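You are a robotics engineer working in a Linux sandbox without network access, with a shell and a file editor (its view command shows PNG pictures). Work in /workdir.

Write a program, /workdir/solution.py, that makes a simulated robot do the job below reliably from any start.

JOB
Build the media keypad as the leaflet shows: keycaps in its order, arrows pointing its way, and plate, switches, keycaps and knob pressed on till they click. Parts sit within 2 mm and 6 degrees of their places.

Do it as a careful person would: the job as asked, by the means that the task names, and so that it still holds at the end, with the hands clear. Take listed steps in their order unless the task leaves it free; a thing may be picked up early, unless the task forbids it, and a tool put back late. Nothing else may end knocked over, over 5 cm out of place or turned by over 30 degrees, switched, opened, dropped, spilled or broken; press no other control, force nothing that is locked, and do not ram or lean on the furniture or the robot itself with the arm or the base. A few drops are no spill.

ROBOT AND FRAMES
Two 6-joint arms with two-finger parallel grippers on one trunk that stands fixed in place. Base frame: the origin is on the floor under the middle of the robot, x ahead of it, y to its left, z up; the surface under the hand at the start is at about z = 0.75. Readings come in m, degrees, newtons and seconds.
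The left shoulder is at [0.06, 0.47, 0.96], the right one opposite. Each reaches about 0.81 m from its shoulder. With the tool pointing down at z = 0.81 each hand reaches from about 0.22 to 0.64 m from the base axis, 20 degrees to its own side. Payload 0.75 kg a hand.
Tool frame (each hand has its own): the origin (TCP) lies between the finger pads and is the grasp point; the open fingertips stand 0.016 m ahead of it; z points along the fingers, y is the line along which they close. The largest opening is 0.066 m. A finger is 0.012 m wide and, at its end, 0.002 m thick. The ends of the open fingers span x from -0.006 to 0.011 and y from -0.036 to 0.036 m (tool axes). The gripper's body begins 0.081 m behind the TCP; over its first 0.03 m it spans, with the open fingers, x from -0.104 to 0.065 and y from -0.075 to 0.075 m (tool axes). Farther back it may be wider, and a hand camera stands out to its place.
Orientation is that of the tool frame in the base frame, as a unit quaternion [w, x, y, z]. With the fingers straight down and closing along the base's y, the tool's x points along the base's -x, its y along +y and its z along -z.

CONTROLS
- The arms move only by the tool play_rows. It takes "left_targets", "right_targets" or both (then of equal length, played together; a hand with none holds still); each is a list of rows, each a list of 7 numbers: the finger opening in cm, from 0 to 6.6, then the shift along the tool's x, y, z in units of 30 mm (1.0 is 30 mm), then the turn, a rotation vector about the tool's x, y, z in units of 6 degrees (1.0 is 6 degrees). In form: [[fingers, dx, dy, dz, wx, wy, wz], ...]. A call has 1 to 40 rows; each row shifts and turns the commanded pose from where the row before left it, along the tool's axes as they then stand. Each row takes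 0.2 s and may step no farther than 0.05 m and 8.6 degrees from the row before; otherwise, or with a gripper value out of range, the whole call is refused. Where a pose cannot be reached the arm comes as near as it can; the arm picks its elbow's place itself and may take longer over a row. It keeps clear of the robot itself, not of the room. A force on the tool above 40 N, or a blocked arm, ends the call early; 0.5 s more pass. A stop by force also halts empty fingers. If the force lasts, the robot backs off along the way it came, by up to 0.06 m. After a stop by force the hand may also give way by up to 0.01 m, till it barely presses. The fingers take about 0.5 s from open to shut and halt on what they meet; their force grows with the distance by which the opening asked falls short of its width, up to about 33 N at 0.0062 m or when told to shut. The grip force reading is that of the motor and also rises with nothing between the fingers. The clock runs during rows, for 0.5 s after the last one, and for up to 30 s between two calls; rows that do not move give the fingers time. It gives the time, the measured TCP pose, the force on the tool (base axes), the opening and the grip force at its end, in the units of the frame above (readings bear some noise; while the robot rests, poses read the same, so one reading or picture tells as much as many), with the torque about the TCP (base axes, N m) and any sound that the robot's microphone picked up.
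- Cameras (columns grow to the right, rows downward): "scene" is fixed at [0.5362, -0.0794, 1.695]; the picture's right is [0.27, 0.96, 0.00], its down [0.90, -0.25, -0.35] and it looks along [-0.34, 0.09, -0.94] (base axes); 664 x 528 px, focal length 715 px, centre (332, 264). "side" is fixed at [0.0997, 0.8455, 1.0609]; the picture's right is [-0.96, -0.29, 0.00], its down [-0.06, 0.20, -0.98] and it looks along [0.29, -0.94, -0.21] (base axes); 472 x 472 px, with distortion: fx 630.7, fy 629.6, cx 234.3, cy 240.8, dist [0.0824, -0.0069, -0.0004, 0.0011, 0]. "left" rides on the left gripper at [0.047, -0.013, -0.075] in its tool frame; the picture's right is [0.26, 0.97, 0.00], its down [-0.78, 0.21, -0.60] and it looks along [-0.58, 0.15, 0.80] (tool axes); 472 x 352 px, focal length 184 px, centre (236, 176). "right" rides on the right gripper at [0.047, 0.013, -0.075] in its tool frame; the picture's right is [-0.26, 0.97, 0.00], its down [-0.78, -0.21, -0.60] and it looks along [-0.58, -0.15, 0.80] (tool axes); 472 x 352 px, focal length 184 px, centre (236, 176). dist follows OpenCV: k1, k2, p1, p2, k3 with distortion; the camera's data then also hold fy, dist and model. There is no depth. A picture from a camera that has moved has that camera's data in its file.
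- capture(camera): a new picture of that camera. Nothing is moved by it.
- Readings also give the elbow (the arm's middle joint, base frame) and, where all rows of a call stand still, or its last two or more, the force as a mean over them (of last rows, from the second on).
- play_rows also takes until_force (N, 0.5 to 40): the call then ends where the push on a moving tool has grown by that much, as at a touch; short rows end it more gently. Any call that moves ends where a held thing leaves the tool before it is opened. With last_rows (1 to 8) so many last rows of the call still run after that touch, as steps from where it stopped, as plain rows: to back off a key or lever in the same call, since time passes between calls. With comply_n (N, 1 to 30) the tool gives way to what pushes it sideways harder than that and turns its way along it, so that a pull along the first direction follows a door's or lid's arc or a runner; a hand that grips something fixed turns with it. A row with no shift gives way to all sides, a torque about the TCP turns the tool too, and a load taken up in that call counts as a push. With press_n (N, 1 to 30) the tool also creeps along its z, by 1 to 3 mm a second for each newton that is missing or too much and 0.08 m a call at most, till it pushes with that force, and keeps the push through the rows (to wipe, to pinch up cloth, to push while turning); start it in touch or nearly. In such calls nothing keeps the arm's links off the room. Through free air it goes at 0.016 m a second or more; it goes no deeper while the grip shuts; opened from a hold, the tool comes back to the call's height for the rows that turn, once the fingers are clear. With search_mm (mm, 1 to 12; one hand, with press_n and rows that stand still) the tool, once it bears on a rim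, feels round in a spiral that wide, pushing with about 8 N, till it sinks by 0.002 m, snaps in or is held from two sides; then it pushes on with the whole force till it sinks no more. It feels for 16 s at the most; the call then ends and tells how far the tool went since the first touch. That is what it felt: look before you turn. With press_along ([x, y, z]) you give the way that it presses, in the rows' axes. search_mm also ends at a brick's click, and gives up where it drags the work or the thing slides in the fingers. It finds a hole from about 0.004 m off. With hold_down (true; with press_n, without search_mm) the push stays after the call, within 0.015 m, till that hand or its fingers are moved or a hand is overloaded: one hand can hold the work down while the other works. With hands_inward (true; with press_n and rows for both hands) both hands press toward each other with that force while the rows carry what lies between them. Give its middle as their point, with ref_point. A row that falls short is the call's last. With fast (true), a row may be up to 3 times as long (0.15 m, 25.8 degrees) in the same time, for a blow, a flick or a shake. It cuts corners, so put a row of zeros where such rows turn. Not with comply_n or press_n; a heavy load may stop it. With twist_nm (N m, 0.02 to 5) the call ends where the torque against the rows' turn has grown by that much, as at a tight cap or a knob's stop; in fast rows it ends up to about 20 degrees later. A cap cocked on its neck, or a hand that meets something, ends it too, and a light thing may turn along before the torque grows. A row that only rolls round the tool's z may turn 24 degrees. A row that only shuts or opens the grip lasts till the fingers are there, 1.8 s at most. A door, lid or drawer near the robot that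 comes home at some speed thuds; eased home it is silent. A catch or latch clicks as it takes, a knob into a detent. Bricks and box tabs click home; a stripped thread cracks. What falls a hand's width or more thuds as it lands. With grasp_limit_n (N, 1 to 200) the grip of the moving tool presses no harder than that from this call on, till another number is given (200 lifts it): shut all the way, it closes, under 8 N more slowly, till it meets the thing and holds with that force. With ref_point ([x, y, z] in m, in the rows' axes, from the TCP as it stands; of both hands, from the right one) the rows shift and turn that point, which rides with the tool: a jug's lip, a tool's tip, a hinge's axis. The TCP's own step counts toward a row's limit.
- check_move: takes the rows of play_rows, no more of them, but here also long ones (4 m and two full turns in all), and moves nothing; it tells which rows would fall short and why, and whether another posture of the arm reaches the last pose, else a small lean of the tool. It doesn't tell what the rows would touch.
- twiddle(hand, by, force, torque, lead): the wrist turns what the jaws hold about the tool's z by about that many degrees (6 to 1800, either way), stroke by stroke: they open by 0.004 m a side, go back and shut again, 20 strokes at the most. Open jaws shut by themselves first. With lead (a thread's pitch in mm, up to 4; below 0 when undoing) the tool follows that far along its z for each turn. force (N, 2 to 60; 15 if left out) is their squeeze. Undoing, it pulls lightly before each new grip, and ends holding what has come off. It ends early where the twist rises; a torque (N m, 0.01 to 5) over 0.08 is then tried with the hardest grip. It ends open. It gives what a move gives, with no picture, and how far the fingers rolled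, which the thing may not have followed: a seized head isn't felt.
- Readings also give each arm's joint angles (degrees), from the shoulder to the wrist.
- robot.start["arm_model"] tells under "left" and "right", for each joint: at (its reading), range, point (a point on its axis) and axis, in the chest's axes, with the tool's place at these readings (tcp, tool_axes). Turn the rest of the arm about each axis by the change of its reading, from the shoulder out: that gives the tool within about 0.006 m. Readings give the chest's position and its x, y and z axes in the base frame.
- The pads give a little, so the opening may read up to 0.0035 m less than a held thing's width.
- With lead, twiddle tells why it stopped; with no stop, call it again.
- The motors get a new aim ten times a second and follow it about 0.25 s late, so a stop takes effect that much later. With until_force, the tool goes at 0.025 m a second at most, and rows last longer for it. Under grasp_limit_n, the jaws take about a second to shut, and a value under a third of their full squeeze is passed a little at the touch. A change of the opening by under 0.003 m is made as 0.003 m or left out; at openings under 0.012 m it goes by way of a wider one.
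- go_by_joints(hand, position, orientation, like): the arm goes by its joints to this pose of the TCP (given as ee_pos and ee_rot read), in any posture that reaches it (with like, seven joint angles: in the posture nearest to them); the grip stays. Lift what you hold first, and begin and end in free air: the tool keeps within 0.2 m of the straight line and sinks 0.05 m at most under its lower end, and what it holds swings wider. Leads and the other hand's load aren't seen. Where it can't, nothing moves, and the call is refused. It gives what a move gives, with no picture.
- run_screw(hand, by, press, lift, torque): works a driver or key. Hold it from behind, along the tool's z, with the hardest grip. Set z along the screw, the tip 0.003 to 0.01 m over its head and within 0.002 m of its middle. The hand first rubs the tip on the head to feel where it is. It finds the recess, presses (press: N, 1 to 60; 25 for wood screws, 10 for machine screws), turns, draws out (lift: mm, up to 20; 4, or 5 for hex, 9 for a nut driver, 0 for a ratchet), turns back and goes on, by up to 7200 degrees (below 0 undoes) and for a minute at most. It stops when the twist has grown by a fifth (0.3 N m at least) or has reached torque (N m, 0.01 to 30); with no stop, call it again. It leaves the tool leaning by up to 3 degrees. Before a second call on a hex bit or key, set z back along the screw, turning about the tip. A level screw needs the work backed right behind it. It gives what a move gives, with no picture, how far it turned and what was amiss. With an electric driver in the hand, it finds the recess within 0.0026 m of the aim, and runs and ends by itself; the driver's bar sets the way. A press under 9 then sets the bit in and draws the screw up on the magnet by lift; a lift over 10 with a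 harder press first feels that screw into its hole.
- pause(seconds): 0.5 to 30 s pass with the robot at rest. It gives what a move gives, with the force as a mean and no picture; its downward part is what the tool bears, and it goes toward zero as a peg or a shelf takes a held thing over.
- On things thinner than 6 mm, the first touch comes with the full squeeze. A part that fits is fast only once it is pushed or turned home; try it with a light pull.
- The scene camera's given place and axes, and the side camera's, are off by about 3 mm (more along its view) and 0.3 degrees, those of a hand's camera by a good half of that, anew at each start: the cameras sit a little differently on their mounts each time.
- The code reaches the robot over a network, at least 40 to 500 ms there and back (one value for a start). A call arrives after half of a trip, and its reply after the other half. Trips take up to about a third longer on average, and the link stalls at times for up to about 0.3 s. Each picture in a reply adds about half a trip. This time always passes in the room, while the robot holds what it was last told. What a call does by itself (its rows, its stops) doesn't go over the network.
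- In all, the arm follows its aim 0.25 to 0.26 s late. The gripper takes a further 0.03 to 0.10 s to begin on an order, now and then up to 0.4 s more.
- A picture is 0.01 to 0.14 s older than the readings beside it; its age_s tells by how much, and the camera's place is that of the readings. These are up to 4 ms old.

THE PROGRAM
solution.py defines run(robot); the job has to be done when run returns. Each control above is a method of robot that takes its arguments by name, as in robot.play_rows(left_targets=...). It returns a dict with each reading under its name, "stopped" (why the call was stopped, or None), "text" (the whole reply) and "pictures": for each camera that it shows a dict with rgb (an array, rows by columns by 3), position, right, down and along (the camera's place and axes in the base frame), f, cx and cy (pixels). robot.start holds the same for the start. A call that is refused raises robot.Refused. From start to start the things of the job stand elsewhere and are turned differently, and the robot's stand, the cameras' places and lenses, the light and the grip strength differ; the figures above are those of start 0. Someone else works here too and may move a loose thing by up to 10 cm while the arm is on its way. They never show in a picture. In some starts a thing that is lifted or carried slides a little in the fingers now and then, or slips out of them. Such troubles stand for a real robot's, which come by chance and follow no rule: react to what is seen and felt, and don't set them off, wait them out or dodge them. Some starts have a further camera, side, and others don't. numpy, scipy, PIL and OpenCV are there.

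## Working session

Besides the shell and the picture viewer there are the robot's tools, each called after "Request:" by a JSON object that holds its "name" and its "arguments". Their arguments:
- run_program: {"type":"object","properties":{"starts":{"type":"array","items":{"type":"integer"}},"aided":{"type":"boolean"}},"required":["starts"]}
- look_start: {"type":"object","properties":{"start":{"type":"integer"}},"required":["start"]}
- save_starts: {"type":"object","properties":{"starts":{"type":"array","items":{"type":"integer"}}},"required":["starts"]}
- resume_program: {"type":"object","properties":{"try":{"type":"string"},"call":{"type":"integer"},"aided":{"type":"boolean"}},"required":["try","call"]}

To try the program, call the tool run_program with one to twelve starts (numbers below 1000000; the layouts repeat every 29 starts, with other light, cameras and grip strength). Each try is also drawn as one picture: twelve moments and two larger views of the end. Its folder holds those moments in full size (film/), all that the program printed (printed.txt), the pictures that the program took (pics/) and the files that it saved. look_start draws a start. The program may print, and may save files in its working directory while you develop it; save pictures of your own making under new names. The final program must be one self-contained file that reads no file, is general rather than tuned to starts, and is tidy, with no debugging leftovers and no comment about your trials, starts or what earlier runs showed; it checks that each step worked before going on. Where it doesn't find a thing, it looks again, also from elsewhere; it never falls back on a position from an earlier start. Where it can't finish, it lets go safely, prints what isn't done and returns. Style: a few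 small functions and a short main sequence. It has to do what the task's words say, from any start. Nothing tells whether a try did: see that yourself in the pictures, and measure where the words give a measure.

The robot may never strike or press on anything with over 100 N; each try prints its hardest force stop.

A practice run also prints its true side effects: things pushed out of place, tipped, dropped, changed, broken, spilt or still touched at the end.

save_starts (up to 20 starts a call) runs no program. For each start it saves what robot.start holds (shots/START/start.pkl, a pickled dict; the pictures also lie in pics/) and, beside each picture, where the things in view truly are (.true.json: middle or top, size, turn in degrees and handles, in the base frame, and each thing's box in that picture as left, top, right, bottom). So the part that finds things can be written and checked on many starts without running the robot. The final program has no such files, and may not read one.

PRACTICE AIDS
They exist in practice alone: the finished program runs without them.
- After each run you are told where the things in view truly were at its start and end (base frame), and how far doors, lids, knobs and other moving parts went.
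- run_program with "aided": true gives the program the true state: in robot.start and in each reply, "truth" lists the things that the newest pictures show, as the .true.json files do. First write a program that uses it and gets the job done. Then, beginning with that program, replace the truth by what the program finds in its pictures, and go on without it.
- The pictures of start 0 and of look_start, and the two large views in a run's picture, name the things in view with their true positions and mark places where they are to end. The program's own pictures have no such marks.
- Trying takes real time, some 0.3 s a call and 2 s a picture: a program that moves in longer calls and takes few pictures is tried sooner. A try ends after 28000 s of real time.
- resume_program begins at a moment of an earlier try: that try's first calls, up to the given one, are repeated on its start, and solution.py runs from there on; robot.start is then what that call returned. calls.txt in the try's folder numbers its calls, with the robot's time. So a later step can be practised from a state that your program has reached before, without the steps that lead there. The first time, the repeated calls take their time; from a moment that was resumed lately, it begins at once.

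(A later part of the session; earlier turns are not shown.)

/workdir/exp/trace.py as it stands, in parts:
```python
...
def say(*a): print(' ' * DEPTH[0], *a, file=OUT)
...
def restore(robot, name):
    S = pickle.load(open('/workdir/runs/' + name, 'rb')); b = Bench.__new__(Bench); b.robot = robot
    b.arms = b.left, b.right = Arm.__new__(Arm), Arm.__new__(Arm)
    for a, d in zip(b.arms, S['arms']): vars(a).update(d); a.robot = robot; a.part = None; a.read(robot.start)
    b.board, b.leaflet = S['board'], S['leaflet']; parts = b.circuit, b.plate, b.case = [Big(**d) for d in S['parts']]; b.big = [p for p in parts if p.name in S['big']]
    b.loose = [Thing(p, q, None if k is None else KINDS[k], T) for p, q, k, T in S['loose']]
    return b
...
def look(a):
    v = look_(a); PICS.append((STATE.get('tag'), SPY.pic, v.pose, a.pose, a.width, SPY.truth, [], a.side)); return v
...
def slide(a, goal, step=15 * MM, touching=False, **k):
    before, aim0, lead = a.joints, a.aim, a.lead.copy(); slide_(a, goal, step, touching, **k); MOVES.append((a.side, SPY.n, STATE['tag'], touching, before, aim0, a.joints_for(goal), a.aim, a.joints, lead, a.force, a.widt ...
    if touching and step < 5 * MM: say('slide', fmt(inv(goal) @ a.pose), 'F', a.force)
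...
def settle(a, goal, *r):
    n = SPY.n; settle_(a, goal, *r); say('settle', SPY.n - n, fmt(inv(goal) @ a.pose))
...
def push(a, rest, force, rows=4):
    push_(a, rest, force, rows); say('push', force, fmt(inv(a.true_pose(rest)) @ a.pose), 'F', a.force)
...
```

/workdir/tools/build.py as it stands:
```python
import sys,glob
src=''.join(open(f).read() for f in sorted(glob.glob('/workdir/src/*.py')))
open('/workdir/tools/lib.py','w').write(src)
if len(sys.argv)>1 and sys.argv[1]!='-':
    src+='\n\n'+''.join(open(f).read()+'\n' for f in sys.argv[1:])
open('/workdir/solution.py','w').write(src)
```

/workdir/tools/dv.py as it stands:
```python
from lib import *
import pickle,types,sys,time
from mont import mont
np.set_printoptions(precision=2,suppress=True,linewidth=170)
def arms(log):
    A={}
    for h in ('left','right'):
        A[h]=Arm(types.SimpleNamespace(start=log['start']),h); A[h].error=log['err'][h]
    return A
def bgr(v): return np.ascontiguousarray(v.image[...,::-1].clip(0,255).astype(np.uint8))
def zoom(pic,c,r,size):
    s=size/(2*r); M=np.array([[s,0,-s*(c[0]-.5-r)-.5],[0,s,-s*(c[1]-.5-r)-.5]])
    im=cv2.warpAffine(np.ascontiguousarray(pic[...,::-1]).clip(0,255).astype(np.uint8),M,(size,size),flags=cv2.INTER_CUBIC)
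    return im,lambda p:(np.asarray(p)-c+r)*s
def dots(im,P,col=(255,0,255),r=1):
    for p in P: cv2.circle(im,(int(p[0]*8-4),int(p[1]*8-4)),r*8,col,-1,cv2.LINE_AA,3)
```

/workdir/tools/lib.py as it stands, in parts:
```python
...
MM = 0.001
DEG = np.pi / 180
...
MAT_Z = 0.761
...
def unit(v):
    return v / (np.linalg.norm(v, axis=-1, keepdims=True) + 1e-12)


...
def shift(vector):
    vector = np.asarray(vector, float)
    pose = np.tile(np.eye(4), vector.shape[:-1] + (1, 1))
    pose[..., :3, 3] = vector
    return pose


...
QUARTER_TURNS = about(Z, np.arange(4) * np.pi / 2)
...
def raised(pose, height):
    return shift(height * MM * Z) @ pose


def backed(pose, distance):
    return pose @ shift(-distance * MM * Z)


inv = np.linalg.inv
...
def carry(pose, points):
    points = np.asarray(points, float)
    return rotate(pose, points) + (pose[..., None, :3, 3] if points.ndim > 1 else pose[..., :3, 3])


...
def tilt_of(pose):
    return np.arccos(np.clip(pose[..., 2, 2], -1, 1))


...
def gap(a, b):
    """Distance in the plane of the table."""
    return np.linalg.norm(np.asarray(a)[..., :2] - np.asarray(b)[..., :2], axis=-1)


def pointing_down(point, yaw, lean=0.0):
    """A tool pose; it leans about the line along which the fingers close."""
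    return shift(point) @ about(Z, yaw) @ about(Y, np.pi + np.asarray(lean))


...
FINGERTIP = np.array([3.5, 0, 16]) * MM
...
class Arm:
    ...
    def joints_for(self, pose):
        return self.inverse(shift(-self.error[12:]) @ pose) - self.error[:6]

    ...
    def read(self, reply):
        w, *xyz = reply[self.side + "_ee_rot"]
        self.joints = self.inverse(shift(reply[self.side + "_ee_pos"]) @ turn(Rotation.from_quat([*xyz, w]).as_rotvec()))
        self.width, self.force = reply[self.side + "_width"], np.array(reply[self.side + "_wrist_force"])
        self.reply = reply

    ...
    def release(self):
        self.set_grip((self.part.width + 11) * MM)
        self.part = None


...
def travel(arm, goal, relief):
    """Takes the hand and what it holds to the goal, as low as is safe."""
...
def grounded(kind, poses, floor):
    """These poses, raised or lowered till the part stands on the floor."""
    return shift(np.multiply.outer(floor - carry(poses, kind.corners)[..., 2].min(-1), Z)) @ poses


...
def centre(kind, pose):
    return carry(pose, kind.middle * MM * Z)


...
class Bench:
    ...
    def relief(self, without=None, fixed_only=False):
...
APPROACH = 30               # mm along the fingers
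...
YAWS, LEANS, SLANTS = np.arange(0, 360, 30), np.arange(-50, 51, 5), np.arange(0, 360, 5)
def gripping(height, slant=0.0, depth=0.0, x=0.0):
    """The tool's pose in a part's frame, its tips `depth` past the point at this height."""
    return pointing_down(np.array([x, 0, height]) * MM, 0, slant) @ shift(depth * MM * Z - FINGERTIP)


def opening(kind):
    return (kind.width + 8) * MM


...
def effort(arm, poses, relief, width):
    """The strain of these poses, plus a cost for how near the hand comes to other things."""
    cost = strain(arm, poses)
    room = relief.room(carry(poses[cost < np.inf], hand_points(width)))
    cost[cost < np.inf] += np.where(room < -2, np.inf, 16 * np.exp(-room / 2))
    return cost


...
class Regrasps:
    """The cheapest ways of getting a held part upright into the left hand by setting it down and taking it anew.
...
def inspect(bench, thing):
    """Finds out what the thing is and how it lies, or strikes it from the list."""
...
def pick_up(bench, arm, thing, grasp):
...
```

```bash
cd /workdir; cat src/j_plan.py src/k_handle.py src/l_build.py; cat exp/trace.py
```

```text
# ---------------------------------------------------------------- choosing grasps

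APPROACH = 30               # mm along the fingers
REGRASP = 10                # the cost of setting a part down and taking it anew
YAWS, LEANS, SLANTS = np.arange(0, 360, 30), np.arange(-50, 51, 5), np.arange(0, 360, 5)


def gripping(height, slant=0.0, depth=0.0, x=0.0):
    """The tool's pose in a part's frame, its tips `depth` past the point at this height."""
    return pointing_down(np.array([x, 0, height]) * MM, 0, slant) @ shift(depth * MM * Z - FINGERTIP)


def opening(kind):
    return (kind.width + 8) * MM


def strain(arm, poses):
    """How awkward these poses are for the arm; infinite where it cannot come and go."""
    q = np.array([arm.joints_for(each) for each in (poses, backed(poses, APPROACH), raised(poses, 25))])
    slack = np.minimum(q - LOWEST, HIGHEST - q).min(0) / DEG
    cost = 4 * np.exp(-slack.clip(0) / [2, 2, 10, 10, 5, 4]).sum(-1) + 8 * (1 + poses[..., 2, 2])
    return np.where((slack > 0).all(-1) & (poses[..., 2, 2] < -0.5), cost, np.inf)


def effort(arm, poses, relief, width):
    """The strain of these poses, plus a cost for how near the hand comes to other things."""
    cost = strain(arm, poses)
    room = relief.room(carry(poses[cost < np.inf], hand_points(width)))
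    cost[cost < np.inf] += np.where(room < -2, np.inf, 16 * np.exp(-room / 2))
    return cost


def free_spots(bench, relief):
    """Clear places on the mat, spread out from where both hands reach."""
    points = carry(bench.board, at_height(np.mgrid[-270:271:6, -78:79:6].reshape(2, -1).T, 0))
    room = relief.room(points[:, None] + at_height(disc(26, corners=8), 1))
    order = np.argsort(abs(points[:, 1]) + abs(points[:, 0] - 0.33) / 2 - room * 0.01)
    spots = []
    for point in points[order][room[order] >= 5]:
        if all(gap(point, spot) > 25 * MM for spot in spots):
            spots.append(point)
    return np.array(spots[:30])


class Regrasps:
    """The cheapest ways of getting a held part upright into the left hand by setting it down and taking it anew.

    A grasp's slant is the angle between the fingers and the part's own down, about the line along which they close.
    """

    def __init__(self, bench, kind, relief):
        self.spots = free_spots(bench, relief)
        poses = shift(self.spots)[:, None, None] @ about(Z, YAWS * DEG)[:, None] @ gripping(4.5, LEANS * DEG)
        self.efforts = np.array([effort(arm, poses, relief, opening(kind)) for arm in bench.arms])     # arm, spot, yaw, lean
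        straight = np.max([np.roll(self.efforts[0, :, :, len(LEANS) // 2], 3 * i, 1) for i in range(4)], 0)
        self.holding = np.full((2, len(SLANTS)), np.inf)                                              # arm, slant
        for _ in range(4):
            self.letting_go = np.full((len(SLANTS), *straight.shape), np.inf)                          # tilt, spot, yaw
            for rest in kind.rests:
                taking = [(self.efforts + self.holding[:, None, None, np.round((LEANS - tilt) / 5).astype(int) % 72]).min((0, 3))
                          for tilt in (rest, -rest)]
                lying_so = np.minimum(taking[0], np.roll(taking[1], 6, 1))
                if rest in (0, 180):
                    lying_so = np.minimum(lying_so, np.roll(lying_so, 3, 1))
                if rest == 0:
                    lying_so = np.minimum(lying_so, straight)
                for tilt, cost in ((rest, lying_so), (-rest, np.roll(lying_so, 6, 1))):
                    topple = (wrap(SLANTS - tilt, 360) / (8 if rest else 14)) ** 4
                    self.letting_go = np.minimum(self.letting_go, REGRASP + cost + topple[:, None, None])
            self.holding = np.array([[self.placings(hand, slant).min() for slant in SLANTS] for hand in (0, 1)])

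    def placings(self, hand, slant):
        """The whole cost by spot, yaw and lean at which this hand may set the part down."""
        return self.efforts[hand] + np.moveaxis(self.letting_go[np.round((LEANS - slant) / 5).astype(int) % 72], 0, -1)

    def best_placing(self, hand, slant):
        costs = self.placings(hand, slant)
        spot, yaw, lean = np.unravel_index(np.argmin(costs), costs.shape)
        return pointing_down(self.spots[spot], YAWS[yaw] * DEG, LEANS[lean] * DEG)


def choose_grasp(bench, thing, seat):
    """The arm and the grasp with which to take the part, and whether it can go to its seat in that grasp."""
    kind, relief = thing.kind, bench.relief(without=thing)
    turns = about(Z, np.linspace(0, 2 * np.pi, max(4, kind.turns), endpoint=False))
    fitting = strain(bench.left, seat @ HALF_TURNS @ gripping(kind.hold))
    grasps = turns @ gripping(kind.hold)
    costs = effort(bench.left, thing.pose @ grasps, relief, opening(kind))
    costs += [fitting[0], np.inf, fitting[1], np.inf] if kind.turns == 1 else fitting.min()
    options = [(costs - fitting.min(), bench.left, grasps, True)]
    if options[0][0].min() > REGRASP:
        grasps = turns[:, None] @ gripping(kind.middle, SLANTS * DEG, kind.middle - 4.5)
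        for arm, onward in zip(bench.arms, Regrasps(bench, kind, relief).holding):
            costs = effort(arm, thing.pose @ grasps, relief, opening(kind)) + onward
            options.append((costs.ravel(), arm, grasps.reshape(-1, 4, 4), False))
    costs, arm, grasps, ready = min(options, key=lambda option: option[0].min())
    if costs.min() == np.inf:
        raise Trouble(f"no hand can get at the {kind.name}")
    return arm, grasps[np.argmin(costs)], ready


# ---------------------------------------------------------------- looking at small parts and moving them

def look_closely(bench, arm, point, earlier):
    """A close view of the point, from another side than the earlier views."""
    relief = bench.relief()
    yaw, lean = np.mgrid[0:360:15, -40:41:20].reshape(2, -1) * DEG
    poses = pointing_down(point, yaw, lean) @ shift(np.array([-8, 0, -50]) * MM)
    sights = unit((poses @ arm.true_mount())[:, :3, 3] - point)
    cost = abs(arm.joints_for(poses) - arm.joints).max(1) + 100 * ~arm.reaches(poses)
    cost -= relief.room(carry(raised(poses, -10), hand_points(45 * MM)))
    cost += 8 * np.maximum(0, np.arccos(sights[:, 2]) - (45 if earlier else 25) * DEG)
    for view in earlier:
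        cost += 8 * np.maximum(0, 35 * DEG - np.arccos(np.clip(sights @ unit(view.pose[:3, 3] - point), -1, 1)))
    arm.grip = 45 * MM
    travel(arm, poses[np.argmin(cost)], relief)
    return bench.note_loose(arm.look())


def inspect(bench, thing):
    """Finds out what the thing is and how it lies, or strikes it from the list."""
    left, right = [gap(thing.point, arm.shoulder) for arm in bench.arms]
    arm = bench.use(bench.left if left < max(0.58, right) else bench.right)
    views = [look_closely(bench, arm, thing.point, [])]
    while thing in bench.loose and len(views) < 4:
        views.append(look_closely(bench, arm, thing.point, views))
        found = readings(views, bench.board, thing.point, [thing.kind] if thing.kind else KINDS)
        if not found or found[0][0] < 0.25:
            break
        (score, kind, pose), *others = found
        rivals = [rival for rival, other, lie in others if other is not kind or lie[:3, 2] @ pose[:3, 2] < 0.95]
        if len(views) == 4 or score > max(rivals, default=0) + 0.1:
            thing.kind, thing.pose, thing.point = kind, pose, centre(kind, pose)
            return
    bench.loose = [other for other in bench.loose if other is not thing]


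def look_over_table(bench, arm):
    """Searches this arm's part of the table with its hand camera."""
    for x, y in itertools.product((-250, -120, 10, 140) if arm is bench.left else (310, 180), (-100, 90)):
        point = carry(bench.board, np.array([x, y, 0]) * MM)
        out = (point - arm.shoulder) * [1, 1, 0]
        goal = pointing_down(point, np.arctan2(out[1], out[0]) + np.pi * (y < 0), 0) @ shift(-0.1 * Z)
        if arm.reaches(goal):
            travel(bench.use(arm), goal, bench.relief())
            bench.note_loose(arm.look())


def find(bench, kind):
    """A loose part of this kind whose pose is known."""
    for search_again in (bench.survey, lambda: look_over_table(bench, bench.left), lambda: look_over_table(bench, bench.right), None):
        while True:
            likely = [thing for thing in bench.loose if thing.kind is kind or not thing.kind and resemblance(kind, thing.paints) > 0.3]
            if not likely:
                break
            thing = max(likely, key=lambda thing: 2 if thing.kind else resemblance(kind, thing.paints))
            if thing.pose is not None:
                return thing
            inspect(bench, thing)
        if search_again:
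            search_again()
    raise Trouble(f"no {kind.name} is to be seen")


def measure_held(arm, view):
    """Brings the pose of the held small part up to date from this picture."""
    arm.check_hold()
    kind, pose = arm.part, arm.pose @ arm.held
    pose, _ = locate(view, kind.edges, pose, (1.5, 0.7, 1, 2, 4, 2), moved_to(arm.pose, centre(kind, pose)))
    arm.held = inv(arm.pose) @ pose


def pick_up(bench, arm, thing, grasp):
    kind = thing.kind
    arm.grip = opening(kind) + 10 * MM
    travel(bench.use(arm), backed(thing.pose @ grasp, APPROACH + 5), bench.relief())
    arm.slide(backed(thing.pose @ grasp, APPROACH - 5))
    view = bench.note_loose(arm.look())
    pose, quality = locate(view, kind.edges, thing.pose, (2.5, 2.5, 0.2, 1, 1, 3), shift(thing.point))
    if quality < 0.15 or thing not in bench.loose:
        raise Trouble(f"the {kind.name} is no longer where it was")
    arm.set_grip(opening(kind))
    arm.slide(backed(pose @ grasp, 14))
    arm.settle(backed(pose @ grasp, 12), 1.2 * MM)
    arm.slide(pose @ grasp, 4 * MM, touching=True)
    arm.settle(pose @ grasp, MM, 2)
    arm.take(kind, pose)
    bench.loose.remove(thing)
    arm.slide(raised(backed(arm.pose, 10), 20), touching=True)
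    measure_held(arm, arm.look())


def set_down(bench, arm):
    """Sets the held part down on a free spot, turned as far toward upright as the hand can."""
    kind, held, relief = arm.part, arm.held, bench.relief()
    slant = np.arctan2(held[0, 2], -held[2, 2]) / DEG
    tool = Regrasps(bench, kind, relief).best_placing(bench.arms.index(arm), slant)
    pose = grounded(kind, shift(tool[:3, 3] - centre(kind, tool @ held)) @ tool @ held, MAT_Z)
    goal = pose @ inv(held)
    travel(arm, raised(goal, 25), relief)
    arm.slide(raised(goal, 8))
    arm.settle(raised(goal, 4), MM)
    arm.check_hold()
    arm.slide(goal, 1.5 * MM, touching=True)
    arm.release()
    arm.slide(backed(goal, APPROACH), touching=True)
    bench.loose.append(Thing(centre(kind, pose), None, kind))


def fetch(bench, kind, seat):
    """Gets a part of this kind upright into the left hand."""
    for _ in range(7):
        thing = find(bench, kind)
        arm, grasp, ready = choose_grasp(bench, thing, seat)
        pick_up(bench, arm, thing, grasp)
        if ready:
            return
        set_down(bench, arm)
    raise Trouble(f"the {kind.name} would not come upright")


# ---------------------------------------------------------------- building the keypad

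CIRCUIT_SEAT, PLATE_SEAT, PLATE_REST, PIN_TOP = 19.2, 20.6, 21.5, 25
ASIDE = np.array([(0, 0), (0, 0), (0, 0), (1, 0), (-1, 0), (0, 1), (0, -1), (1.5, 1), (-1.5, -1), (1.5, -1), (-1.5, 1)]) * MM


def lower(arm, goal, entry):
    """Lowers the held part, which meets its counterpart `entry` mm above the goal; gives how far above it stays."""
    arm.settle(raised(goal, entry + 2.5))
    arm.slide(raised(goal, entry - 2), 1.5 * MM, touching=True)
    arm.slide(raised(goal, -1), 1.5 * MM, touching=True)
    return (arm.pose[2, 3] - goal[2, 3]) / MM


def push_till_click(arm, forces):
    rest, clicks = arm.joints, arm.clicks
    for force in forces:
        if arm.clicks == clicks:
            arm.push(rest, force, 3)
    arm.push(rest, 0)


def press_on(arm, top, width, forces):
    """Presses on this spot with the fingertips, harder and harder till it clicks."""
    poses = top @ HALF_TURNS @ gripping(0)
    goal = poses[np.argmin(strain(arm, poses) + abs(arm.joints_for(poses) - arm.joints).max(1))]
    arm.set_grip(width)
    arm.slide(raised(goal, 8))
    arm.settle(raised(goal, 5))
    arm.slide(goal, 2 * MM, touching=True)
    push_till_click(arm, forces)
    arm.slide(raised(goal, 20), touching=True)


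def measure_big(bench, part, tool):
    """Refines the pose of a long part from a picture of its whole length, with the hand turned as `tool` is."""
    arm = bench.use(bench.left)
    poses = raised(part.pose @ HALF_TURNS @ gripping(22, x=-38), 12)
    poses = np.concatenate([poses @ shift([-back * MM, 0, 0]) for back in (0, 20, 40)])
    arm.grip = 62 * MM
    travel(arm, poses[np.argmin(strain(arm, poses) - 20 * poses[:, :3, 0] @ tool[:3, 0] + [0, 0, 4, 4, 8, 8])], bench.relief())
    part.pose, quality = locate(arm.look(), part.edges, part.pose, (3, 3, 1, 0.3, 0.3, 1))
    if quality < 0.3:
        raise Trouble(f"the {part.name} is no longer where it was")


def move_big(bench, part, places, base=None, entry=4):
    """Carries a long part to the handiest of these places, which lie on the part `base` if one is given."""
    arm, relief = bench.left, bench.relief(without=part)
    frame = lambda: base.pose if base else np.eye(4)
    grasps = np.concatenate([HALF_TURNS @ gripping(part.hold, x=x) for x in (0, -15, 15)])
    costs = effort(arm, part.pose @ grasps, relief, 60 * MM) + abs(grasps[:, 0, 3]) / 0.01
    costs = costs + strain(arm, frame() @ places[:, None] @ grasps)
    if costs.min() == np.inf:
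        raise Trouble(f"the left hand cannot get at the {part.name}")
    place, grasp = np.unravel_index(np.argmin(costs), costs.shape)
    place, grasp = places[place], grasps[grasp]
    if base:
        measure_big(bench, base, base.pose @ place @ grasp)
    measure_big(bench, part, part.pose @ grasp)
    arm.slide(raised(part.pose @ grasp, 14))
    arm.settle(part.pose @ grasp, MM)
    arm.take(part, part.pose)
    place = frame() @ place
    arm.slide(raised(arm.pose, 45), touching=True)
    travel(arm, raised(place @ inv(arm.held), 25), relief)
    for aside in ASIDE:
        arm.slide(raised(place @ inv(arm.held), entry + 7), touching=True)
        arm.check_hold()
        pose, _ = locate(arm.look(), part.edges, arm.pose @ arm.held, (2, 1, 1.5, 1, 1.5, 1))
        arm.held = inv(arm.pose) @ pose
        goal = place @ shift([*aside, 0]) @ inv(arm.held)
        if lower(arm, goal, entry) < entry / 2:
            break
    arm.release()
    arm.slide(raised(goal, 35), touching=True)
    part.pose = place


def place_case(bench):
    """Draws the case nearer if the left hand could not work on all of it."""
    far = lambda poses: gap(carry(poses, at_height(oblong(110, 1), 0)), bench.left.shoulder).max(-1)
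    if far(bench.case.pose) > 0.575:
        x, y, yaw = np.mgrid[-200:100:8, -70:71:8, 0:180:15].reshape(3, -1)
        places = bench.board @ shift(np.c_[x, y, 0 * x] * MM) @ about(Z, yaw * DEG)
        body = carry(places, at_height(np.vstack([along_outline(oblong(160, y), 8) for y in (1, 24, 46)]), 1))
        room = bench.relief(without=bench.case).room(body) - 99 * (off_board(bench.board, body).max(1) > 0)
        cost = np.maximum(far(places) - 0.52, 0) / 0.01 + 16 * np.exp(-room / 3) + gap(places[:, :3, 3], bench.case.pose[:3, 3]) / 0.05
        move_big(bench, bench.case, places[np.argmin(cost)] @ HALF_TURNS)


def fit_circuit_board(bench):
    move_big(bench, bench.circuit, raised(HALF_TURNS, CIRCUIT_SEAT), bench.case, PIN_TOP - CIRCUIT_SEAT)
    bench.big.remove(bench.case)
    bench.circuit.height = CIRCUIT_SEAT
    bench.circuit.edges = np.vstack([CIRCUIT_EDGES, rim(oblong(159.5, 45.5), 13.4 - CIRCUIT_SEAT)])


def fit_plate(bench):
    move_big(bench, bench.plate, raised(HALF_TURNS[:1], PLATE_REST - CIRCUIT_SEAT), bench.circuit, PIN_TOP - PLATE_REST)
    bench.big.remove(bench.circuit)
    bench.plate.height, clicks = PLATE_SEAT, bench.left.clicks
    press_on(bench.left, raised(bench.plate.pose, 5), 28 * MM, (12, 20, 26, 31, 35, 39, 44, 50, 56))
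    if bench.left.clicks == clicks:
        raise Trouble("the plate did not click")
    bench.plate.pose = raised(bench.plate.pose, PLATE_SEAT - PLATE_REST)


def insert(bench, kind, x):
    """Pushes the held part into its seat till it clicks, trying again a little aside where it catches."""
    arm, plate, clicks = bench.left, bench.plate, bench.left.clicks
    seats = shift(np.array([x, 0, kind.seat]) * MM) @ about(Z, np.arange(kind.turns) * 2 * np.pi / kind.turns)
    poses = seats @ inv(arm.held)
    seat = seats[np.argmin(strain(arm, plate.pose @ poses) + 50 * abs(poses[:, 0, 1]))]
    travel(arm, raised(plate.pose @ seat @ inv(arm.held), kind.entry + 20), bench.relief(without=plate))
    for aside in ASIDE:
        arm.slide(raised(plate.pose @ seat @ inv(arm.held), kind.entry + 6), touching=True)
        view = arm.look()
        measure_held(arm, view)
        view.hide(carry(inv(arm.true_mount()) @ arm.held, kind.corners))
        plate.pose, quality = locate(view, plate.edges, plate.pose, (2, 2, 0.5, 0.4, 0.4, 1))
        if quality < 0.25:
            raise Trouble("the keypad is no longer where it was")
        goal = plate.pose @ shift([*aside, 0]) @ seat @ inv(arm.held)
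        if lower(arm, goal, kind.entry) < kind.entry - 1.5 and arm.clicks == clicks:
            push_till_click(arm, (14, 20, 26, 32))
        if arm.clicks > clicks:
            arm.release()
            arm.slide(raised(goal, 22), touching=True)
            return
    raise Trouble(f"the {kind.name} would not go in")


def fit_small(bench, kind, x):
    seat = shift(np.array([x, 0, kind.seat]) * MM)
    fetch(bench, kind, bench.plate.pose @ seat)
    insert(bench, kind, x)
    own = kind.edges + np.pad(seat[:3, 3], (0, 10))
    covered = (abs(bench.plate.edges[:, :2] - seat[:2, 3]) < (kind.width / 2 + 0.5) * MM).all(1)
    bench.plate.edges = np.vstack([bench.plate.edges[~covered], own[own[:, 2] > 5.1 * MM]])


def recover(bench):
    """Frees the hands and looks at everything anew."""
    for arm in bench.arms:
        if arm.part and abs(arm.width / MM - arm.part.width + 1) > 2.6:
            arm.release()
        arm.slide(raised(arm.pose, 30), touching=True)
        if arm.part:
            set_down(bench, arm)
    bench.survey()


def attempt(bench, step, *arguments):
    for tries_left in range(3, -1, -1):
        try:
            return step(bench, *arguments)
        except Trouble:
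            if not tries_left:
                raise
            recover(bench)


def run(robot):
    bench = Bench(robot)
    bench.get_ready()
    attempt(bench, place_case)
    attempt(bench, fit_circuit_board)
    attempt(bench, fit_plate)
    for kind, x in [(SWITCH, x) for x in KEY_X] + list(zip(KEYCAPS, KEY_X)) + [(KNOB, KNOB_X)]:
        attempt(bench, fit_small, kind, x)
    bench.park(*bench.arms)
import pickle, sys, time, traceback, functools
np.set_printoptions(precision=2, suppress=True, linewidth=200)
OUT = open('out.txt', 'w', buffering=1); DEPTH = [0]; PICS = []; MOVES = []; STATE = {}
def say(*a): print(' ' * DEPTH[0], *a, file=OUT)
def fmt(T): return '[%s]' % ' '.join('%.1f' % v for v in np.r_[T[:3, 3] / MM, rotation_vector(T) / DEG])
def brief(v):
    if isinstance(v, (Kind, Big)): return v.name
    if isinstance(v, Arm): return v.side
    if isinstance(v, Thing): return 'Thing(%s %s%s)' % (v.kind and v.kind.name, (v.point / MM).round(), '' if v.pose is None else ' T%d' % (tilt_of(v.pose) / DEG))
    if isinstance(v, np.ndarray): return fmt(v) if v.shape == (4, 4) else str(v.shape)
    if isinstance(v, float): return '%.3f' % v
    if isinstance(v, tuple): return ' '.join(map(brief, v))
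    return '' if isinstance(v, (Bench, View, Relief, list)) else str(v)
class Spy:
    def __init__(s, robot): s.r = robot; s.n = 0; s.t = 0; s.truth = None; s.start = robot.start; s.Refused = robot.Refused
    def __getattr__(s, name):
        def call(**k):
            r = getattr(s.r, name)(**k); s.n += 1; s.t = r.get('time', s.t)
            if name == 'capture': s.truth = r.get('truth'); s.pic = r['pictures'][k['camera']]
            odd = [l for l in r['text'].split('\n') if 'heard' in l or 'short' in l]
            if odd or r.get('stopped'): say('!!', s.n, odd, r.get('stopped'), r.get('left_wrist_force'))
            return r
        return call
def traced(name, owner=None):
    f = getattr(owner, name) if owner else globals()[name]
    @functools.wraps(f)
    def g(*a, **k):
        say('>', name, '#%d t%.0f' % (SPY.n, SPY.t), brief(tuple(x for x in a if not isinstance(x, np.ndarray)))); DEPTH[0] += 1; STATE['tag'] = name
        if name in CHECKPOINTS: checkpoint(a[0])
        try: r = f(*a, **k)
        except Trouble as e:
            if not hasattr(e, 'said'): say('TROUBLE', e); print('#%d' % SPY.n, e); e.said = 1
            raise
        finally: DEPTH[0] -= 1
        if r is not None: say('<', name, brief(r))
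        elif name == 'inspect': say('<', brief(a[1]), a[1] in a[0].loose)
        return r
    setattr(owner, name, g) if owner else globals().__setitem__(name, g)
CHECKPOINTS = ('fit_small', 'fit_plate', 'fit_circuit_board')
def checkpoint(b):
    idx = lambda k: KINDS.index(k) if k else None
    pickle.dump(dict(arms=[{k: v for k, v in vars(a).items() if k not in ('robot', 'part')} for a in b.arms], board=b.board, leaflet=b.leaflet,
        parts=[vars(p) for p in (b.circuit, b.plate, b.case)], big=[p.name for p in b.big], loose=[(t.point, t.paints, idx(t.kind), t.pose) for t in b.loose]), open('ck%d.pkl' % SPY.n, 'wb'))
def restore(robot, name):
    S = pickle.load(open('/workdir/runs/' + name, 'rb')); b = Bench.__new__(Bench); b.robot = robot
    b.arms = b.left, b.right = Arm.__new__(Arm), Arm.__new__(Arm)
    for a, d in zip(b.arms, S['arms']): vars(a).update(d); a.robot = robot; a.part = None; a.read(robot.start)
    b.board, b.leaflet = S['board'], S['leaflet']; parts = b.circuit, b.plate, b.case = [Big(**d) for d in S['parts']]; b.big = [p for p in parts if p.name in S['big']]
    b.loose = [Thing(p, q, None if k is None else KINDS[k], T) for p, q, k, T in S['loose']]
    return b
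for n in 'inspect look_over_table pick_up set_down choose_grasp measure_big move_big press_on lower place_case fit_circuit_board fit_plate insert fit_small calibrate recover'.split():
    if n in globals(): traced(n)
traced('survey', Bench)
locate_ = locate
def locate(view, edges, guess, spread, frame=None):
    pose, q = locate_(view, edges, guess, spread, frame); who = sys._getframe(1).f_code.co_name
    say(who, 'pic%d q%.2f' % (len(PICS) - 1, q), fmt(inv(guess) @ pose)); PICS[-1][6].append((edges, guess, pose))
    return pose, q
readings_ = readings
def readings(views, *a):
    r = readings_(views, *a); say('pic%d' % (len(PICS) - 1), ' | '.join('%s %.2f T%d' % (k.name[:6], s, tilt_of(p) / DEG) for s, k, p in r[:5]))
    if r: PICS[-1][6].append((r[0][1].edges, r[0][2], r[0][2]))
    return r
look_ = Arm.look
def look(a):
    v = look_(a); PICS.append((STATE.get('tag'), SPY.pic, v.pose, a.pose, a.width, SPY.truth, [], a.side)); return v
Arm.look = look
slide_ = Arm.slide
def slide(a, goal, step=15 * MM, touching=False, **k):
    before, aim0, lead = a.joints, a.aim, a.lead.copy(); slide_(a, goal, step, touching, **k); MOVES.append((a.side, SPY.n, STATE['tag'], touching, before, aim0, a.joints_for(goal), a.aim, a.joints, lead, a.force, a.width))
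    if touching and step < 5 * MM: say('slide', fmt(inv(goal) @ a.pose), 'F', a.force)
Arm.slide = slide
settle_ = Arm.settle
def settle(a, goal, *r):
    n = SPY.n; settle_(a, goal, *r); say('settle', SPY.n - n, fmt(inv(goal) @ a.pose))
Arm.settle = settle
push_ = Arm.push
def push(a, rest, force, rows=4):
    push_(a, rest, force, rows); say('push', force, fmt(inv(a.true_pose(rest)) @ a.pose), 'F', a.force)
Arm.push = push
grip_ = Arm.set_grip
def set_grip(a, width, **k):
    grip_(a, width, **k)
    if width == 0: say('width', a.width)
Arm.set_grip = set_grip
main_ = run
def run(robot):
    global SPY
    SPY = Spy(robot)
    try: globals().get('main', main_)(SPY)
    except Trouble as e: print('GAVE UP', e)
    except Exception: say(traceback.format_exc()); print(traceback.format_exc().strip().split('\n')[-1])
    say('end #%d t%.0f cpu %.0f pics %d' % (SPY.n, SPY.t, time.process_time(), len(PICS)))
    pickle.dump(PICS, open('pics.pkl', 'wb')); pickle.dump(MOVES, open('moves.pkl', 'wb'))
```

```bash
cd /workdir; cat exp/e13.py; cat tools/pics.py; cat tools/t_set.py; ls runs | tail -20
```

```text
def tr(arm, tag, near):
    arm.look(); PICS[-1] = (tag,) + PICS[-1][1:]
    ts = [t for t in (SPY.truth or []) if t['name'] == 'keycap' and gap(np.array(t['centre']), near) < .03]
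    say(tag, [(t['centre'], t['tilt']) for t in ts], 'F', arm.force, 'w', arm.width)
    return ts[0]

def main(robot):
    b = restore(robot, '031_start7/ck44.pkl'); kind = KEYCAPS[3]
    thing = min(b.loose, key=lambda t: gap(t.point, [.497, -.265])); inspect(b, thing)
    for tilt, extra in ((99, 1), (103, 1), (88, 1), (82, 1), (97, 1)):
        arm = b.right; relief = b.relief(without=thing)
        grasps = np.concatenate([QUARTER_TURNS @ gripping(kind.middle, s * DEG) for s in ((138, -138) if tilt > 90 else (130, -135))])
        costs = effort(arm, thing.pose @ grasps, relief, opening(kind)); say('costs', costs)
        pick_up(b, arm, thing, grasps[np.argmin(costs)])
        held = arm.held; slant = np.arctan2(held[0, 2], -held[2, 2]) / DEG; say('slant', slant)
        R = Regrasps(b, kind, b.relief())
        lean = slant - np.sign(slant) * tilt
        costs = R.efforts[1][:, :, np.argmin(abs(LEANS - lean))]; spot, yaw = np.unravel_index(np.argmin(costs), costs.shape)
        tool = pointing_down(R.spots[spot], YAWS[yaw] * DEG, lean * DEG)
        pose = grounded(kind, shift(tool[:3, 3] - centre(kind, tool @ held)) @ tool @ held, MAT_Z); say('plan tilt', tilt_of(pose) / DEG, 'lean', lean, costs.min())
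        goal = pose @ inv(held); c = centre(kind, pose)
        travel(arm, raised(goal, 25), b.relief())
        arm.slide(raised(goal, 8)); arm.settle(raised(goal, 4), MM)
        arm.slide(raised(goal, -extra), 1.5 * MM, touching=True); tr(arm, 'down', c)
        arm.set_grip(.021); tr(arm, 'eased', c)
        arm.release(); t = tr(arm, 'released', c)
        arm.slide(backed(goal, APPROACH), touching=True)
        thing = Thing(np.array(t['centre']), None, kind); b.loose.append(thing); inspect(b, thing)
        if tilt_of(thing.pose) < 150 * DEG: break
from dv import *
import glob
# run tags scale cols [crop radius]
d=sorted(glob.glob(f'/workdir/runs/{sys.argv[1]}*'),key=len)[0]
P=pickle.load(open(d+'/pics.pkl','rb')); tags=sys.argv[2].split(','); ims=[]; k=float(sys.argv[3])
for i,(tag,pic,C,T,w,truth,fits,side) in enumerate(P):
    if tag in tags or str(i) in tags or tags==['all'] or any('-' in t and int(t.split('-')[0])<=i<=int(t.split('-')[1]) for t in tags):
        im=255*(pic['rgb']/255.)**.8; v=View(pic,C)
        if len(sys.argv)>5:
            c=v.project(fits[0][2][:3,3] if fits and np.ptp(fits[0][0][:,0])<.05 else carry(T,[0.005,0,.035])); r=int(sys.argv[5]); im,f=zoom(im,c,r,int(2*r*k))
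        else: im=cv2.resize(im[...,::-1].astype(np.uint8),None,fx=k,fy=k,interpolation=cv2.INTER_CUBIC); f=lambda p:p*k
        for e,g,p in fits: dots(im,f(seen_edges(v,e,inv(C)@p)[1]),(255,0,255),1)
        cv2.putText(im,f'{i} {tag} {side[0]}',(3,14),0,.45,(0,255,255),1); ims.append(im)
mont(ims,int(sys.argv[4]),'/workdir/tmp/a.png')
from dv import *
import glob
for d in sorted(glob.glob(f'/workdir/runs/{sys.argv[1]}*')):
    L=pickle.load(open(d+'/log.pkl','rb')); print(d)
    for mode in dict.fromkeys(l[0] for l in L):
        R=[l for l in L if l[0]==mode]; s='%-10s calls %.1f'%(mode,np.mean([l[2] for l in R]))
        for k in (3,4,5):
            E=np.array([l[k] for l in R]); xy=np.linalg.norm(E[:,:2],axis=1); s+=' | xy med %.2f rms %.2f max %.1f z %.1f sd %.2f'%(np.median(xy),np.sqrt((xy**2).mean()),xy.max(),E[:,2].mean(),E[:,2].std())
        print(s)
        if len(sys.argv)>2 and mode==sys.argv[2]:
            for l in R: print('  el %3d'%l[1][2],' '.join('%.1f'%np.linalg.norm(e[:3]) for e in l[6]).ljust(20),'first miss',l[6][0][3:],'end',l[5].round(1))
026_start55
027_start16
027_start8
028_start16
028_start8
029_start16
029_start19
029_start21
029_start8
030_start8
031_start1
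031_start16
031_start19
031_start21
031_start4
031_start7
032_start7
033_start7
034_start8
035_start21
```

```bash
cd /workdir; cat > exp/e16.py <<'EOF'
def tr(arm, tag, near):
    arm.look(); PICS[-1] = (tag,) + PICS[-1][1:]
    ts = [t for t in (SPY.truth or []) if t['name'] == 'keycap' and gap(np.array(t['centre']), near) < .03]
    say(tag, [(t['centre'], t['tilt']) for t in ts], 'F', arm.force, 'w', arm.width, 'g', arm.reply[arm.side + '_grasp_force'], 'tip', carry(arm.pose, FINGERTIP) / MM)
    return ts[0] if ts else None

def limit(arm, n):
    arm.read(arm.robot.play_rows(**{arm.side + '_targets': [[arm.grip * 100, 0, 0, 0, 0, 0, 0]] * 2}, grasp_limit_n=n))

def main(robot):
    b = restore(robot, '031_start7/ck44.pkl')
    for near, G in (([.497, -.265], 4), ([.56, -.099], 8)):
        thing = min(b.loose, key=lambda t: gap(t.point, near)); inspect(b, thing); kind = thing.kind
        arm = b.right; relief = b.relief(without=thing)
        grasps = np.concatenate([QUARTER_TURNS @ gripping(kind.middle, s * DEG) for s in (135, -135)])
        costs = effort(arm, thing.pose @ grasps, relief, opening(kind)); say('costs', costs)
        pick_up(b, arm, thing, grasps[np.argmin(costs)])
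        held = arm.held; slant = np.arctan2(held[0, 2], -held[2, 2]) / DEG; say('slant', slant)
        R = Regrasps(b, kind, b.relief())
        lean = np.sign(slant) * 45
        costs = R.efforts[1][:, :, np.argmin(abs(LEANS - lean))]; spot, yaw = np.unravel_index(np.argmin(costs), costs.shape)
        tool = pointing_down(R.spots[spot], YAWS[yaw] * DEG, lean * DEG)
        pose = grounded(kind, shift(tool[:3, 3] - centre(kind, tool @ held)) @ tool @ held, MAT_Z); say('plan tilt', tilt_of(pose) / DEG, 'lean', lean, costs.min())
        goal = pose @ inv(held); c = centre(kind, pose); back = -unit(pose[:3, 2] * [1, 1, 0])
        travel(arm, raised(goal, 25), b.relief())
        arm.slide(raised(goal, 8)); arm.settle(raised(goal, 4), MM)
        limit(arm, G); tr(arm, 'limited', c)
        arm.slide(raised(goal, -1), 1.5 * MM, touching=True); tr(arm, 'down', c)
        for d, z in ((4, 2), (8, 4), (12, 5.5)):
            arm.slide(shift(back * d * MM) @ raised(goal, -z), 1.5 * MM, touching=True); tr(arm, 'drag', c)
        arm.release(); limit(arm, 200); t = tr(arm, 'released', c)
        arm.slide(backed(arm.pose, APPROACH), touching=True); tr(arm, 'away', c)
EOF
python3 tools/build.py exp/trace.py exp/e16.py
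```

```text
(no output)
```

Request:
{"name": "resume_program", "arguments": {"try": "031_start7", "call": 44, "aided": true}}

```text
start 7: the program ran to its end; ended at 139 s after 44 calls; force stops 0; side effects: none; picture: runs/036_start7/film.png
truly, at the start (base frame, m): keypad case middle [0.435, 0.08, 0.774], turned 15.0 degrees; keypad circuit board middle [0.485, 0.255, 0.779], turned -90.0 degrees; switch plate middle [0.395, 0.255, 0.771], turned -90.0 degrees; key switch middle [0.483, 0.008, 0.768], turned 9.0 degrees; key switch middle [0.429, -0.207, 0.768], turned 143.0 degrees; key switch middle [0.476, -0.167, 0.768], turned 74.0 degrees; key switch middle [0.511, -0.041, 0.768], turned 164.0 degrees; key switch middle [0.42, -0.014, 0.768], turned 117.0 degrees; keycap middle [0.56, -0.099, 0.754], turned 0.0 degrees; keycap middle [0.46, -0.103, 0.765], turned -54.0 degrees; keycap middle [0.532, 0.009, 0.765], turned 21.0 degrees; keycap middle [0.497, -0.265, 0.754], turned -58.0 degrees; keycap middle [0.343, -0.085, 0.765], turned 69.0 degrees; knurled knob middle [0.385, -0.221, 0.769], turned 117.0 degrees; project board middle [0.44, 0.06, 0.759], turned -90.0 degrees; precision screwdriver middle [0.673, -0.222, 0.756], turned -6.0 degrees
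truly, at the end (base frame, m): keypad case middle [0.435, 0.08, 0.774], turned 15.0 degrees; keypad circuit board middle [0.485, 0.255, 0.779], turned -90.0 degrees; switch plate middle [0.395, 0.255, 0.771], turned -90.0 degrees; key switch middle [0.483, 0.008, 0.768], turned 9.0 degrees; key switch middle [0.429, -0.207, 0.768], turned 143.0 degrees; key switch middle [0.476, -0.167, 0.768], turned 74.0 degrees; key switch middle [0.511, -0.041, 0.768], turned 164.0 degrees; key switch middle [0.42, -0.014, 0.768], turned 117.0 degrees; keycap middle [0.56, -0.099, 0.754], turned 0.0 degrees; keycap middle [0.46, -0.103, 0.765], turned -54.0 degrees; keycap middle [0.532, 0.009, 0.765], turned 21.0 degrees; keycap middle [0.434, -0.074, 0.765], turned 0.0 degrees; keycap middle [0.343, -0.085, 0.765], turned 69.0 degrees; knurled knob middle [0.385, -0.221, 0.769], turned 117.0 degrees; precision screwdriver middle [0.673, -0.222, 0.756], turned -6.0 degrees; precision screwdriver middle [0.683, -0.254, 0.756], turned 3.0 degrees
#44 the blue keycap is no longer where it was
GAVE UP the blue keycap is no longer where it was
```

```bash
cd /workdir; cat runs/036_start7/out.txt; cd tools; python3 pics.py 036 limited,down,drag,released,away 1.5 4 70
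```

```text
 > inspect #0 t0  Thing(None [ 501. -262.  756.])
  pic1 white  0.86 T179 | white  0.84 T179 | white  0.70 T172 | white  0.70 T177 | white  0.68 T177
 < Thing(white keycap [ 501. -261.  755.] T179) True
 costs [ inf  inf 2.45  inf  inf  inf  inf  inf]
 > pick_up #5 t77  right Thing(white keycap [ 501. -261.  755.] T179)
  pick_up pic2 q0.45 [-0.2 1.8 -0.1 -0.1 0.5 1.8]
  settle 1 [0.7 -0.4 -0.9 0.2 0.2 0.1]
  slide [1.5 0.2 -1.4 0.0 -0.0 -0.1] F [ 3.8 -1.4  4.7]
  settle 2 [0.1 -1.6 -1.6 0.1 0.6 -0.1]
  width 0.017
  measure_held pic3 q0.48 [0.6 0.1 -0.1 0.0 -1.2 0.3]
 slant 134.32844239668285
 plan tilt 89.32845387975405 lean 45.0 2.4219416022106075
 settle 3 [0.1 -0.1 -0.1 0.1 0.1 0.2]
 limited [([0.428, -0.07, 0.776], 91)] F [ 1.8  5.1 -4.7] w 0.0178 g 5.5 tip [430.86 -67.28 777.27]
 slide [0.7 -0.6 -0.6 0.1 -0.0 0.5] F [-4.6 -7.4  4.2]
 down [([0.427, -0.071, 0.77], 91)] F [-4.6 -7.4  4.2] w 0.0178 g 5.4 tip [430.24 -68.06 772.12]
 slide [2.5 0.4 0.7 -0.1 0.4 -0.0] F [ 5.5  6.  -1.5]
 drag [([0.425, -0.072, 0.77], 90)] F [ 5.5  6.  -1.5] w 0.0178 g 5.8 tip [428.38 -69.06 771.59]
 slide [5.4 1.0 0.7 -0.1 0.4 0.4] F [ 7.2  7.9 -0.4]
 drag [([0.423, -0.073, 0.77], 89)] F [ 7.2  7.9 -0.4] w 0.0178 g 5.3 tip [426.45 -69.66 771.65]
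 slide [7.9 1.9 1.1 -0.2 0.5 0.5] F [4.5 1.3 5.6]
 drag [([0.422, -0.073, 0.77], 88)] F [4.5 1.3 5.6] w 0.0178 g 5.6 tip [424.58 -70.61 771.66]
 released [([0.434, -0.074, 0.765], 180)] F [-1.7 -3.7 -0.2] w 0.0288 g 0.0 tip [423.71 -71.1  771.23]
 away [([0.434, -0.074, 0.765], 180)] F [ 4.   7.8 -7.5] w 0.0288 g 0.1 tip [401.65 -70.67 791.54]
 > inspect #37 t126  Thing(None [564. -95. 756.])
  pic12 blue k 0.80 T179 | blue k 0.80 T179 | blue k 0.63 T97 | blue k 0.62 T97 | blue k 0.58 T166
 < Thing(blue keycap [564. -96. 755.] T179) True
 costs [inf inf inf inf inf inf inf inf]
 > pick_up #41 t132  right Thing(blue keycap [564. -96. 755.] T179)
  !! 43 ['right hand out of reach, approached as far as the arm can: row 2 (row 2: joint 2, 5 at its end (1 is at the shoulder); short by 0.008 m and 1.0 degrees)'] None [0.9, -0.2, -1.3]
  pick_up pic13 q0.00 [0.0 0.0 0.0 0.0 -0.0 0.0]
  TROUBLE the blue keycap is no longer where it was
 end #44 t138 cpu 4 pics 14
```

View /workdir/tmp/a.png

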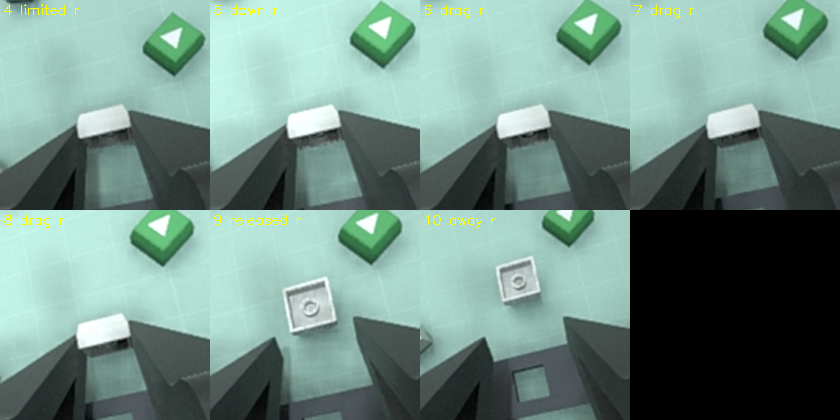

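```bash
cd /workdir; python3 - <<'EOF'
s=open('exp/e16.py').read()
s=s.replace("for near, G in (([.497, -.265], 4), ([.56, -.099], 8)):","for near, G in (([.497, -.265], 2),):")
a=s.index("        for d, z in"); b=s.index("        arm.release()")
s=s[:a]+"""        for d, F in ((0, 2), (3, 2), (6, 4), (9, 4), (12, 6), (15, 8), (18, 10), (21, 12)):
            arm.push(arm.joints_for(shift(back * d * MM) @ goal), F, 3); t = tr(arm, 'drag', c)
            if t['tilt'] < 40: break
"""+s[b:]
open('exp/e16.py','w').write(s)
EOF
python3 tools/build.py exp/trace.py exp/e16.py
```

```text
(no output)
```

Request:
{"name": "resume_program", "arguments": {"try": "031_start7", "call": 44, "aided": true}}

```text
start 7: the program ran to its end; ended at 135 s after 47 calls; force stops 0; side effects: none; picture: runs/037_start7/film.png
truly, at the start (base frame, m): keypad case middle [0.435, 0.08, 0.774], turned 15.0 degrees; keypad circuit board middle [0.485, 0.255, 0.779], turned -90.0 degrees; switch plate middle [0.395, 0.255, 0.771], turned -90.0 degrees; key switch middle [0.483, 0.008, 0.768], turned 9.0 degrees; key switch middle [0.429, -0.207, 0.768], turned 143.0 degrees; key switch middle [0.476, -0.167, 0.768], turned 74.0 degrees; key switch middle [0.511, -0.041, 0.768], turned 164.0 degrees; key switch middle [0.42, -0.014, 0.768], turned 117.0 degrees; keycap middle [0.56, -0.099, 0.754], turned 0.0 degrees; keycap middle [0.46, -0.103, 0.765], turned -54.0 degrees; keycap middle [0.532, 0.009, 0.765], turned 21.0 degrees; keycap middle [0.497, -0.265, 0.754], turned -58.0 degrees; keycap middle [0.343, -0.085, 0.765], turned 69.0 degrees; knurled knob middle [0.385, -0.221, 0.769], turned 117.0 degrees; project board middle [0.44, 0.06, 0.759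], turned -90.0 degrees; precision screwdriver middle [0.673, -0.222, 0.756], turned -6.0 degrees
truly, at the end (base frame, m): keypad case middle [0.434, 0.08, 0.774], turned 15.0 degrees; keypad circuit board middle [0.485, 0.254, 0.779], turned -90.0 degrees; switch plate middle [0.395, 0.255, 0.771], turned -90.0 degrees; key switch middle [0.482, 0.007, 0.768], turned 9.0 degrees; key switch middle [0.428, -0.207, 0.768], turned 143.0 degrees; key switch middle [0.475, -0.168, 0.768], turned 74.0 degrees; key switch middle [0.51, -0.042, 0.768], turned 164.0 degrees; key switch middle [0.419, -0.014, 0.768], turned 117.0 degrees; keycap middle [0.56, -0.099, 0.754], turned 0.0 degrees; keycap middle [0.459, -0.103, 0.765], turned -54.0 degrees; keycap middle [0.531, 0.008, 0.765], turned 21.0 degrees; keycap middle [0.43, -0.078, 0.765], turned -3.0 degrees; keycap middle [0.342, -0.085, 0.765], turned 69.0 degrees; knurled knob middle [0.384, -0.221, 0.769], turned 117.0 degrees; project board middle [0.439, 0.059, 0.759], turned -90.0 degrees; ruler middle [0.357, 0.577, 0.751], turned -89.0 degrees
```

```bash
cd /workdir; tail -n +12 runs/037_start7/out.txt; cd tools; python3 pics.py 037 limited,down,drag,released,away 1.5 4 70
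```

```text
 slant 134.39427428470367
 plan tilt 89.39428979384986 lean 45.0 2.4219416022106075
 settle 2 [0.5 -0.0 0.1 -0.1 -0.1 -0.1]
 limited [([0.429, -0.07, 0.774], 91)] F [ 0.1  1.9 -3.2] w 0.0178 g 3.9 tip [433.16 -67.37 775.91]
 slide [1.2 0.6 -1.2 -0.0 0.3 -0.4] F [-1.6 -4.4  6.2]
 down [([0.427, -0.072, 0.77], 91)] F [-1.6 -4.4  6.2] w 0.0178 g 3.8 tip [431.89 -69.3  771.79]
 push 2 [0.1 0.5 -0.5 -0.3 -0.2 0.4] F [-1.1 -1.   1.2]
 drag [([0.427, -0.072, 0.77], 90)] F [-1.1 -1.   1.2] w 0.018 g 4.0 tip [431.43 -69.39 771.41]
 push 2 [1.8 0.3 1.4 -0.3 -0.4 0.5] F [ 4.1  4.7 -0.8]
 drag [([0.427, -0.072, 0.77], 90)] F [ 4.1  4.7 -0.8] w 0.018 g 4.2 tip [431.01 -69.11 771.17]
 push 4 [-1.3 1.3 3.1 -0.3 -1.2 1.3] F [ 5.6  6.8 -1.6]
 drag [([0.424, -0.073, 0.77], 88)] F [ 5.6  6.8 -1.6] w 0.018 g 4.6 tip [426.82 -70.14 767.62]
 push 4 [-2.5 1.6 3.8 -0.4 -1.4 1.2] F [ 6.   7.8 -2.4]
 drag [([0.422, -0.073, 0.77], 84)] F [ 6.   7.8 -2.4] w 0.0178 g 4.1 tip [423.49 -70.5  766.23]
 push 6 [-3.3 2.9 3.9 -0.6 -1.6 2.0] F [ 6.9  7.4 -1.2]
 drag [([0.419, -0.075, 0.771], 81)] F [ 6.9  7.4 -1.2] w 0.0178 g 3.5 tip [419.88 -71.83 765.53]
 push 8 [-2.3 4.2 4.9 -0.8 -2.0 2.4] F [7.5 4.1 1.5]
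 drag [([0.418, -0.076, 0.771], 81)] F [7.5 4.1 1.5] w 0.0178 g 3.3 tip [418.29 -73.15 765.44]
 push 10 [0.0 4.5 6.8 -0.5 -2.4 3.4] F [14.6 10.9  2. ]
 drag [([0.418, -0.076, 0.771], 82)] F [14.6 10.9  2. ] w 0.0178 g 2.9 tip [418.21 -73.45 765.64]
 push 12 [2.3 5.4 8.6 -0.6 -2.7 4.4] F [15.2  9.2  2.2]
 drag [([0.417, -0.077, 0.771], 82)] F [15.2  9.2  2.2] w 0.0175 g 3.3 tip [418.03 -74.36 765.88]
 released [([0.43, -0.078, 0.765], 180)] F [12.7  9.8  4.8] w 0.0276 g 0.0 tip [415.69 -74.03 766.69]
 away [([0.43, -0.078, 0.765], 180)] F [ 4.3  7.9 -5.6] w 0.0286 g 0.1 tip [393.3  -72.58 787.18]
 end #47 t135 cpu 3 pics 16
```

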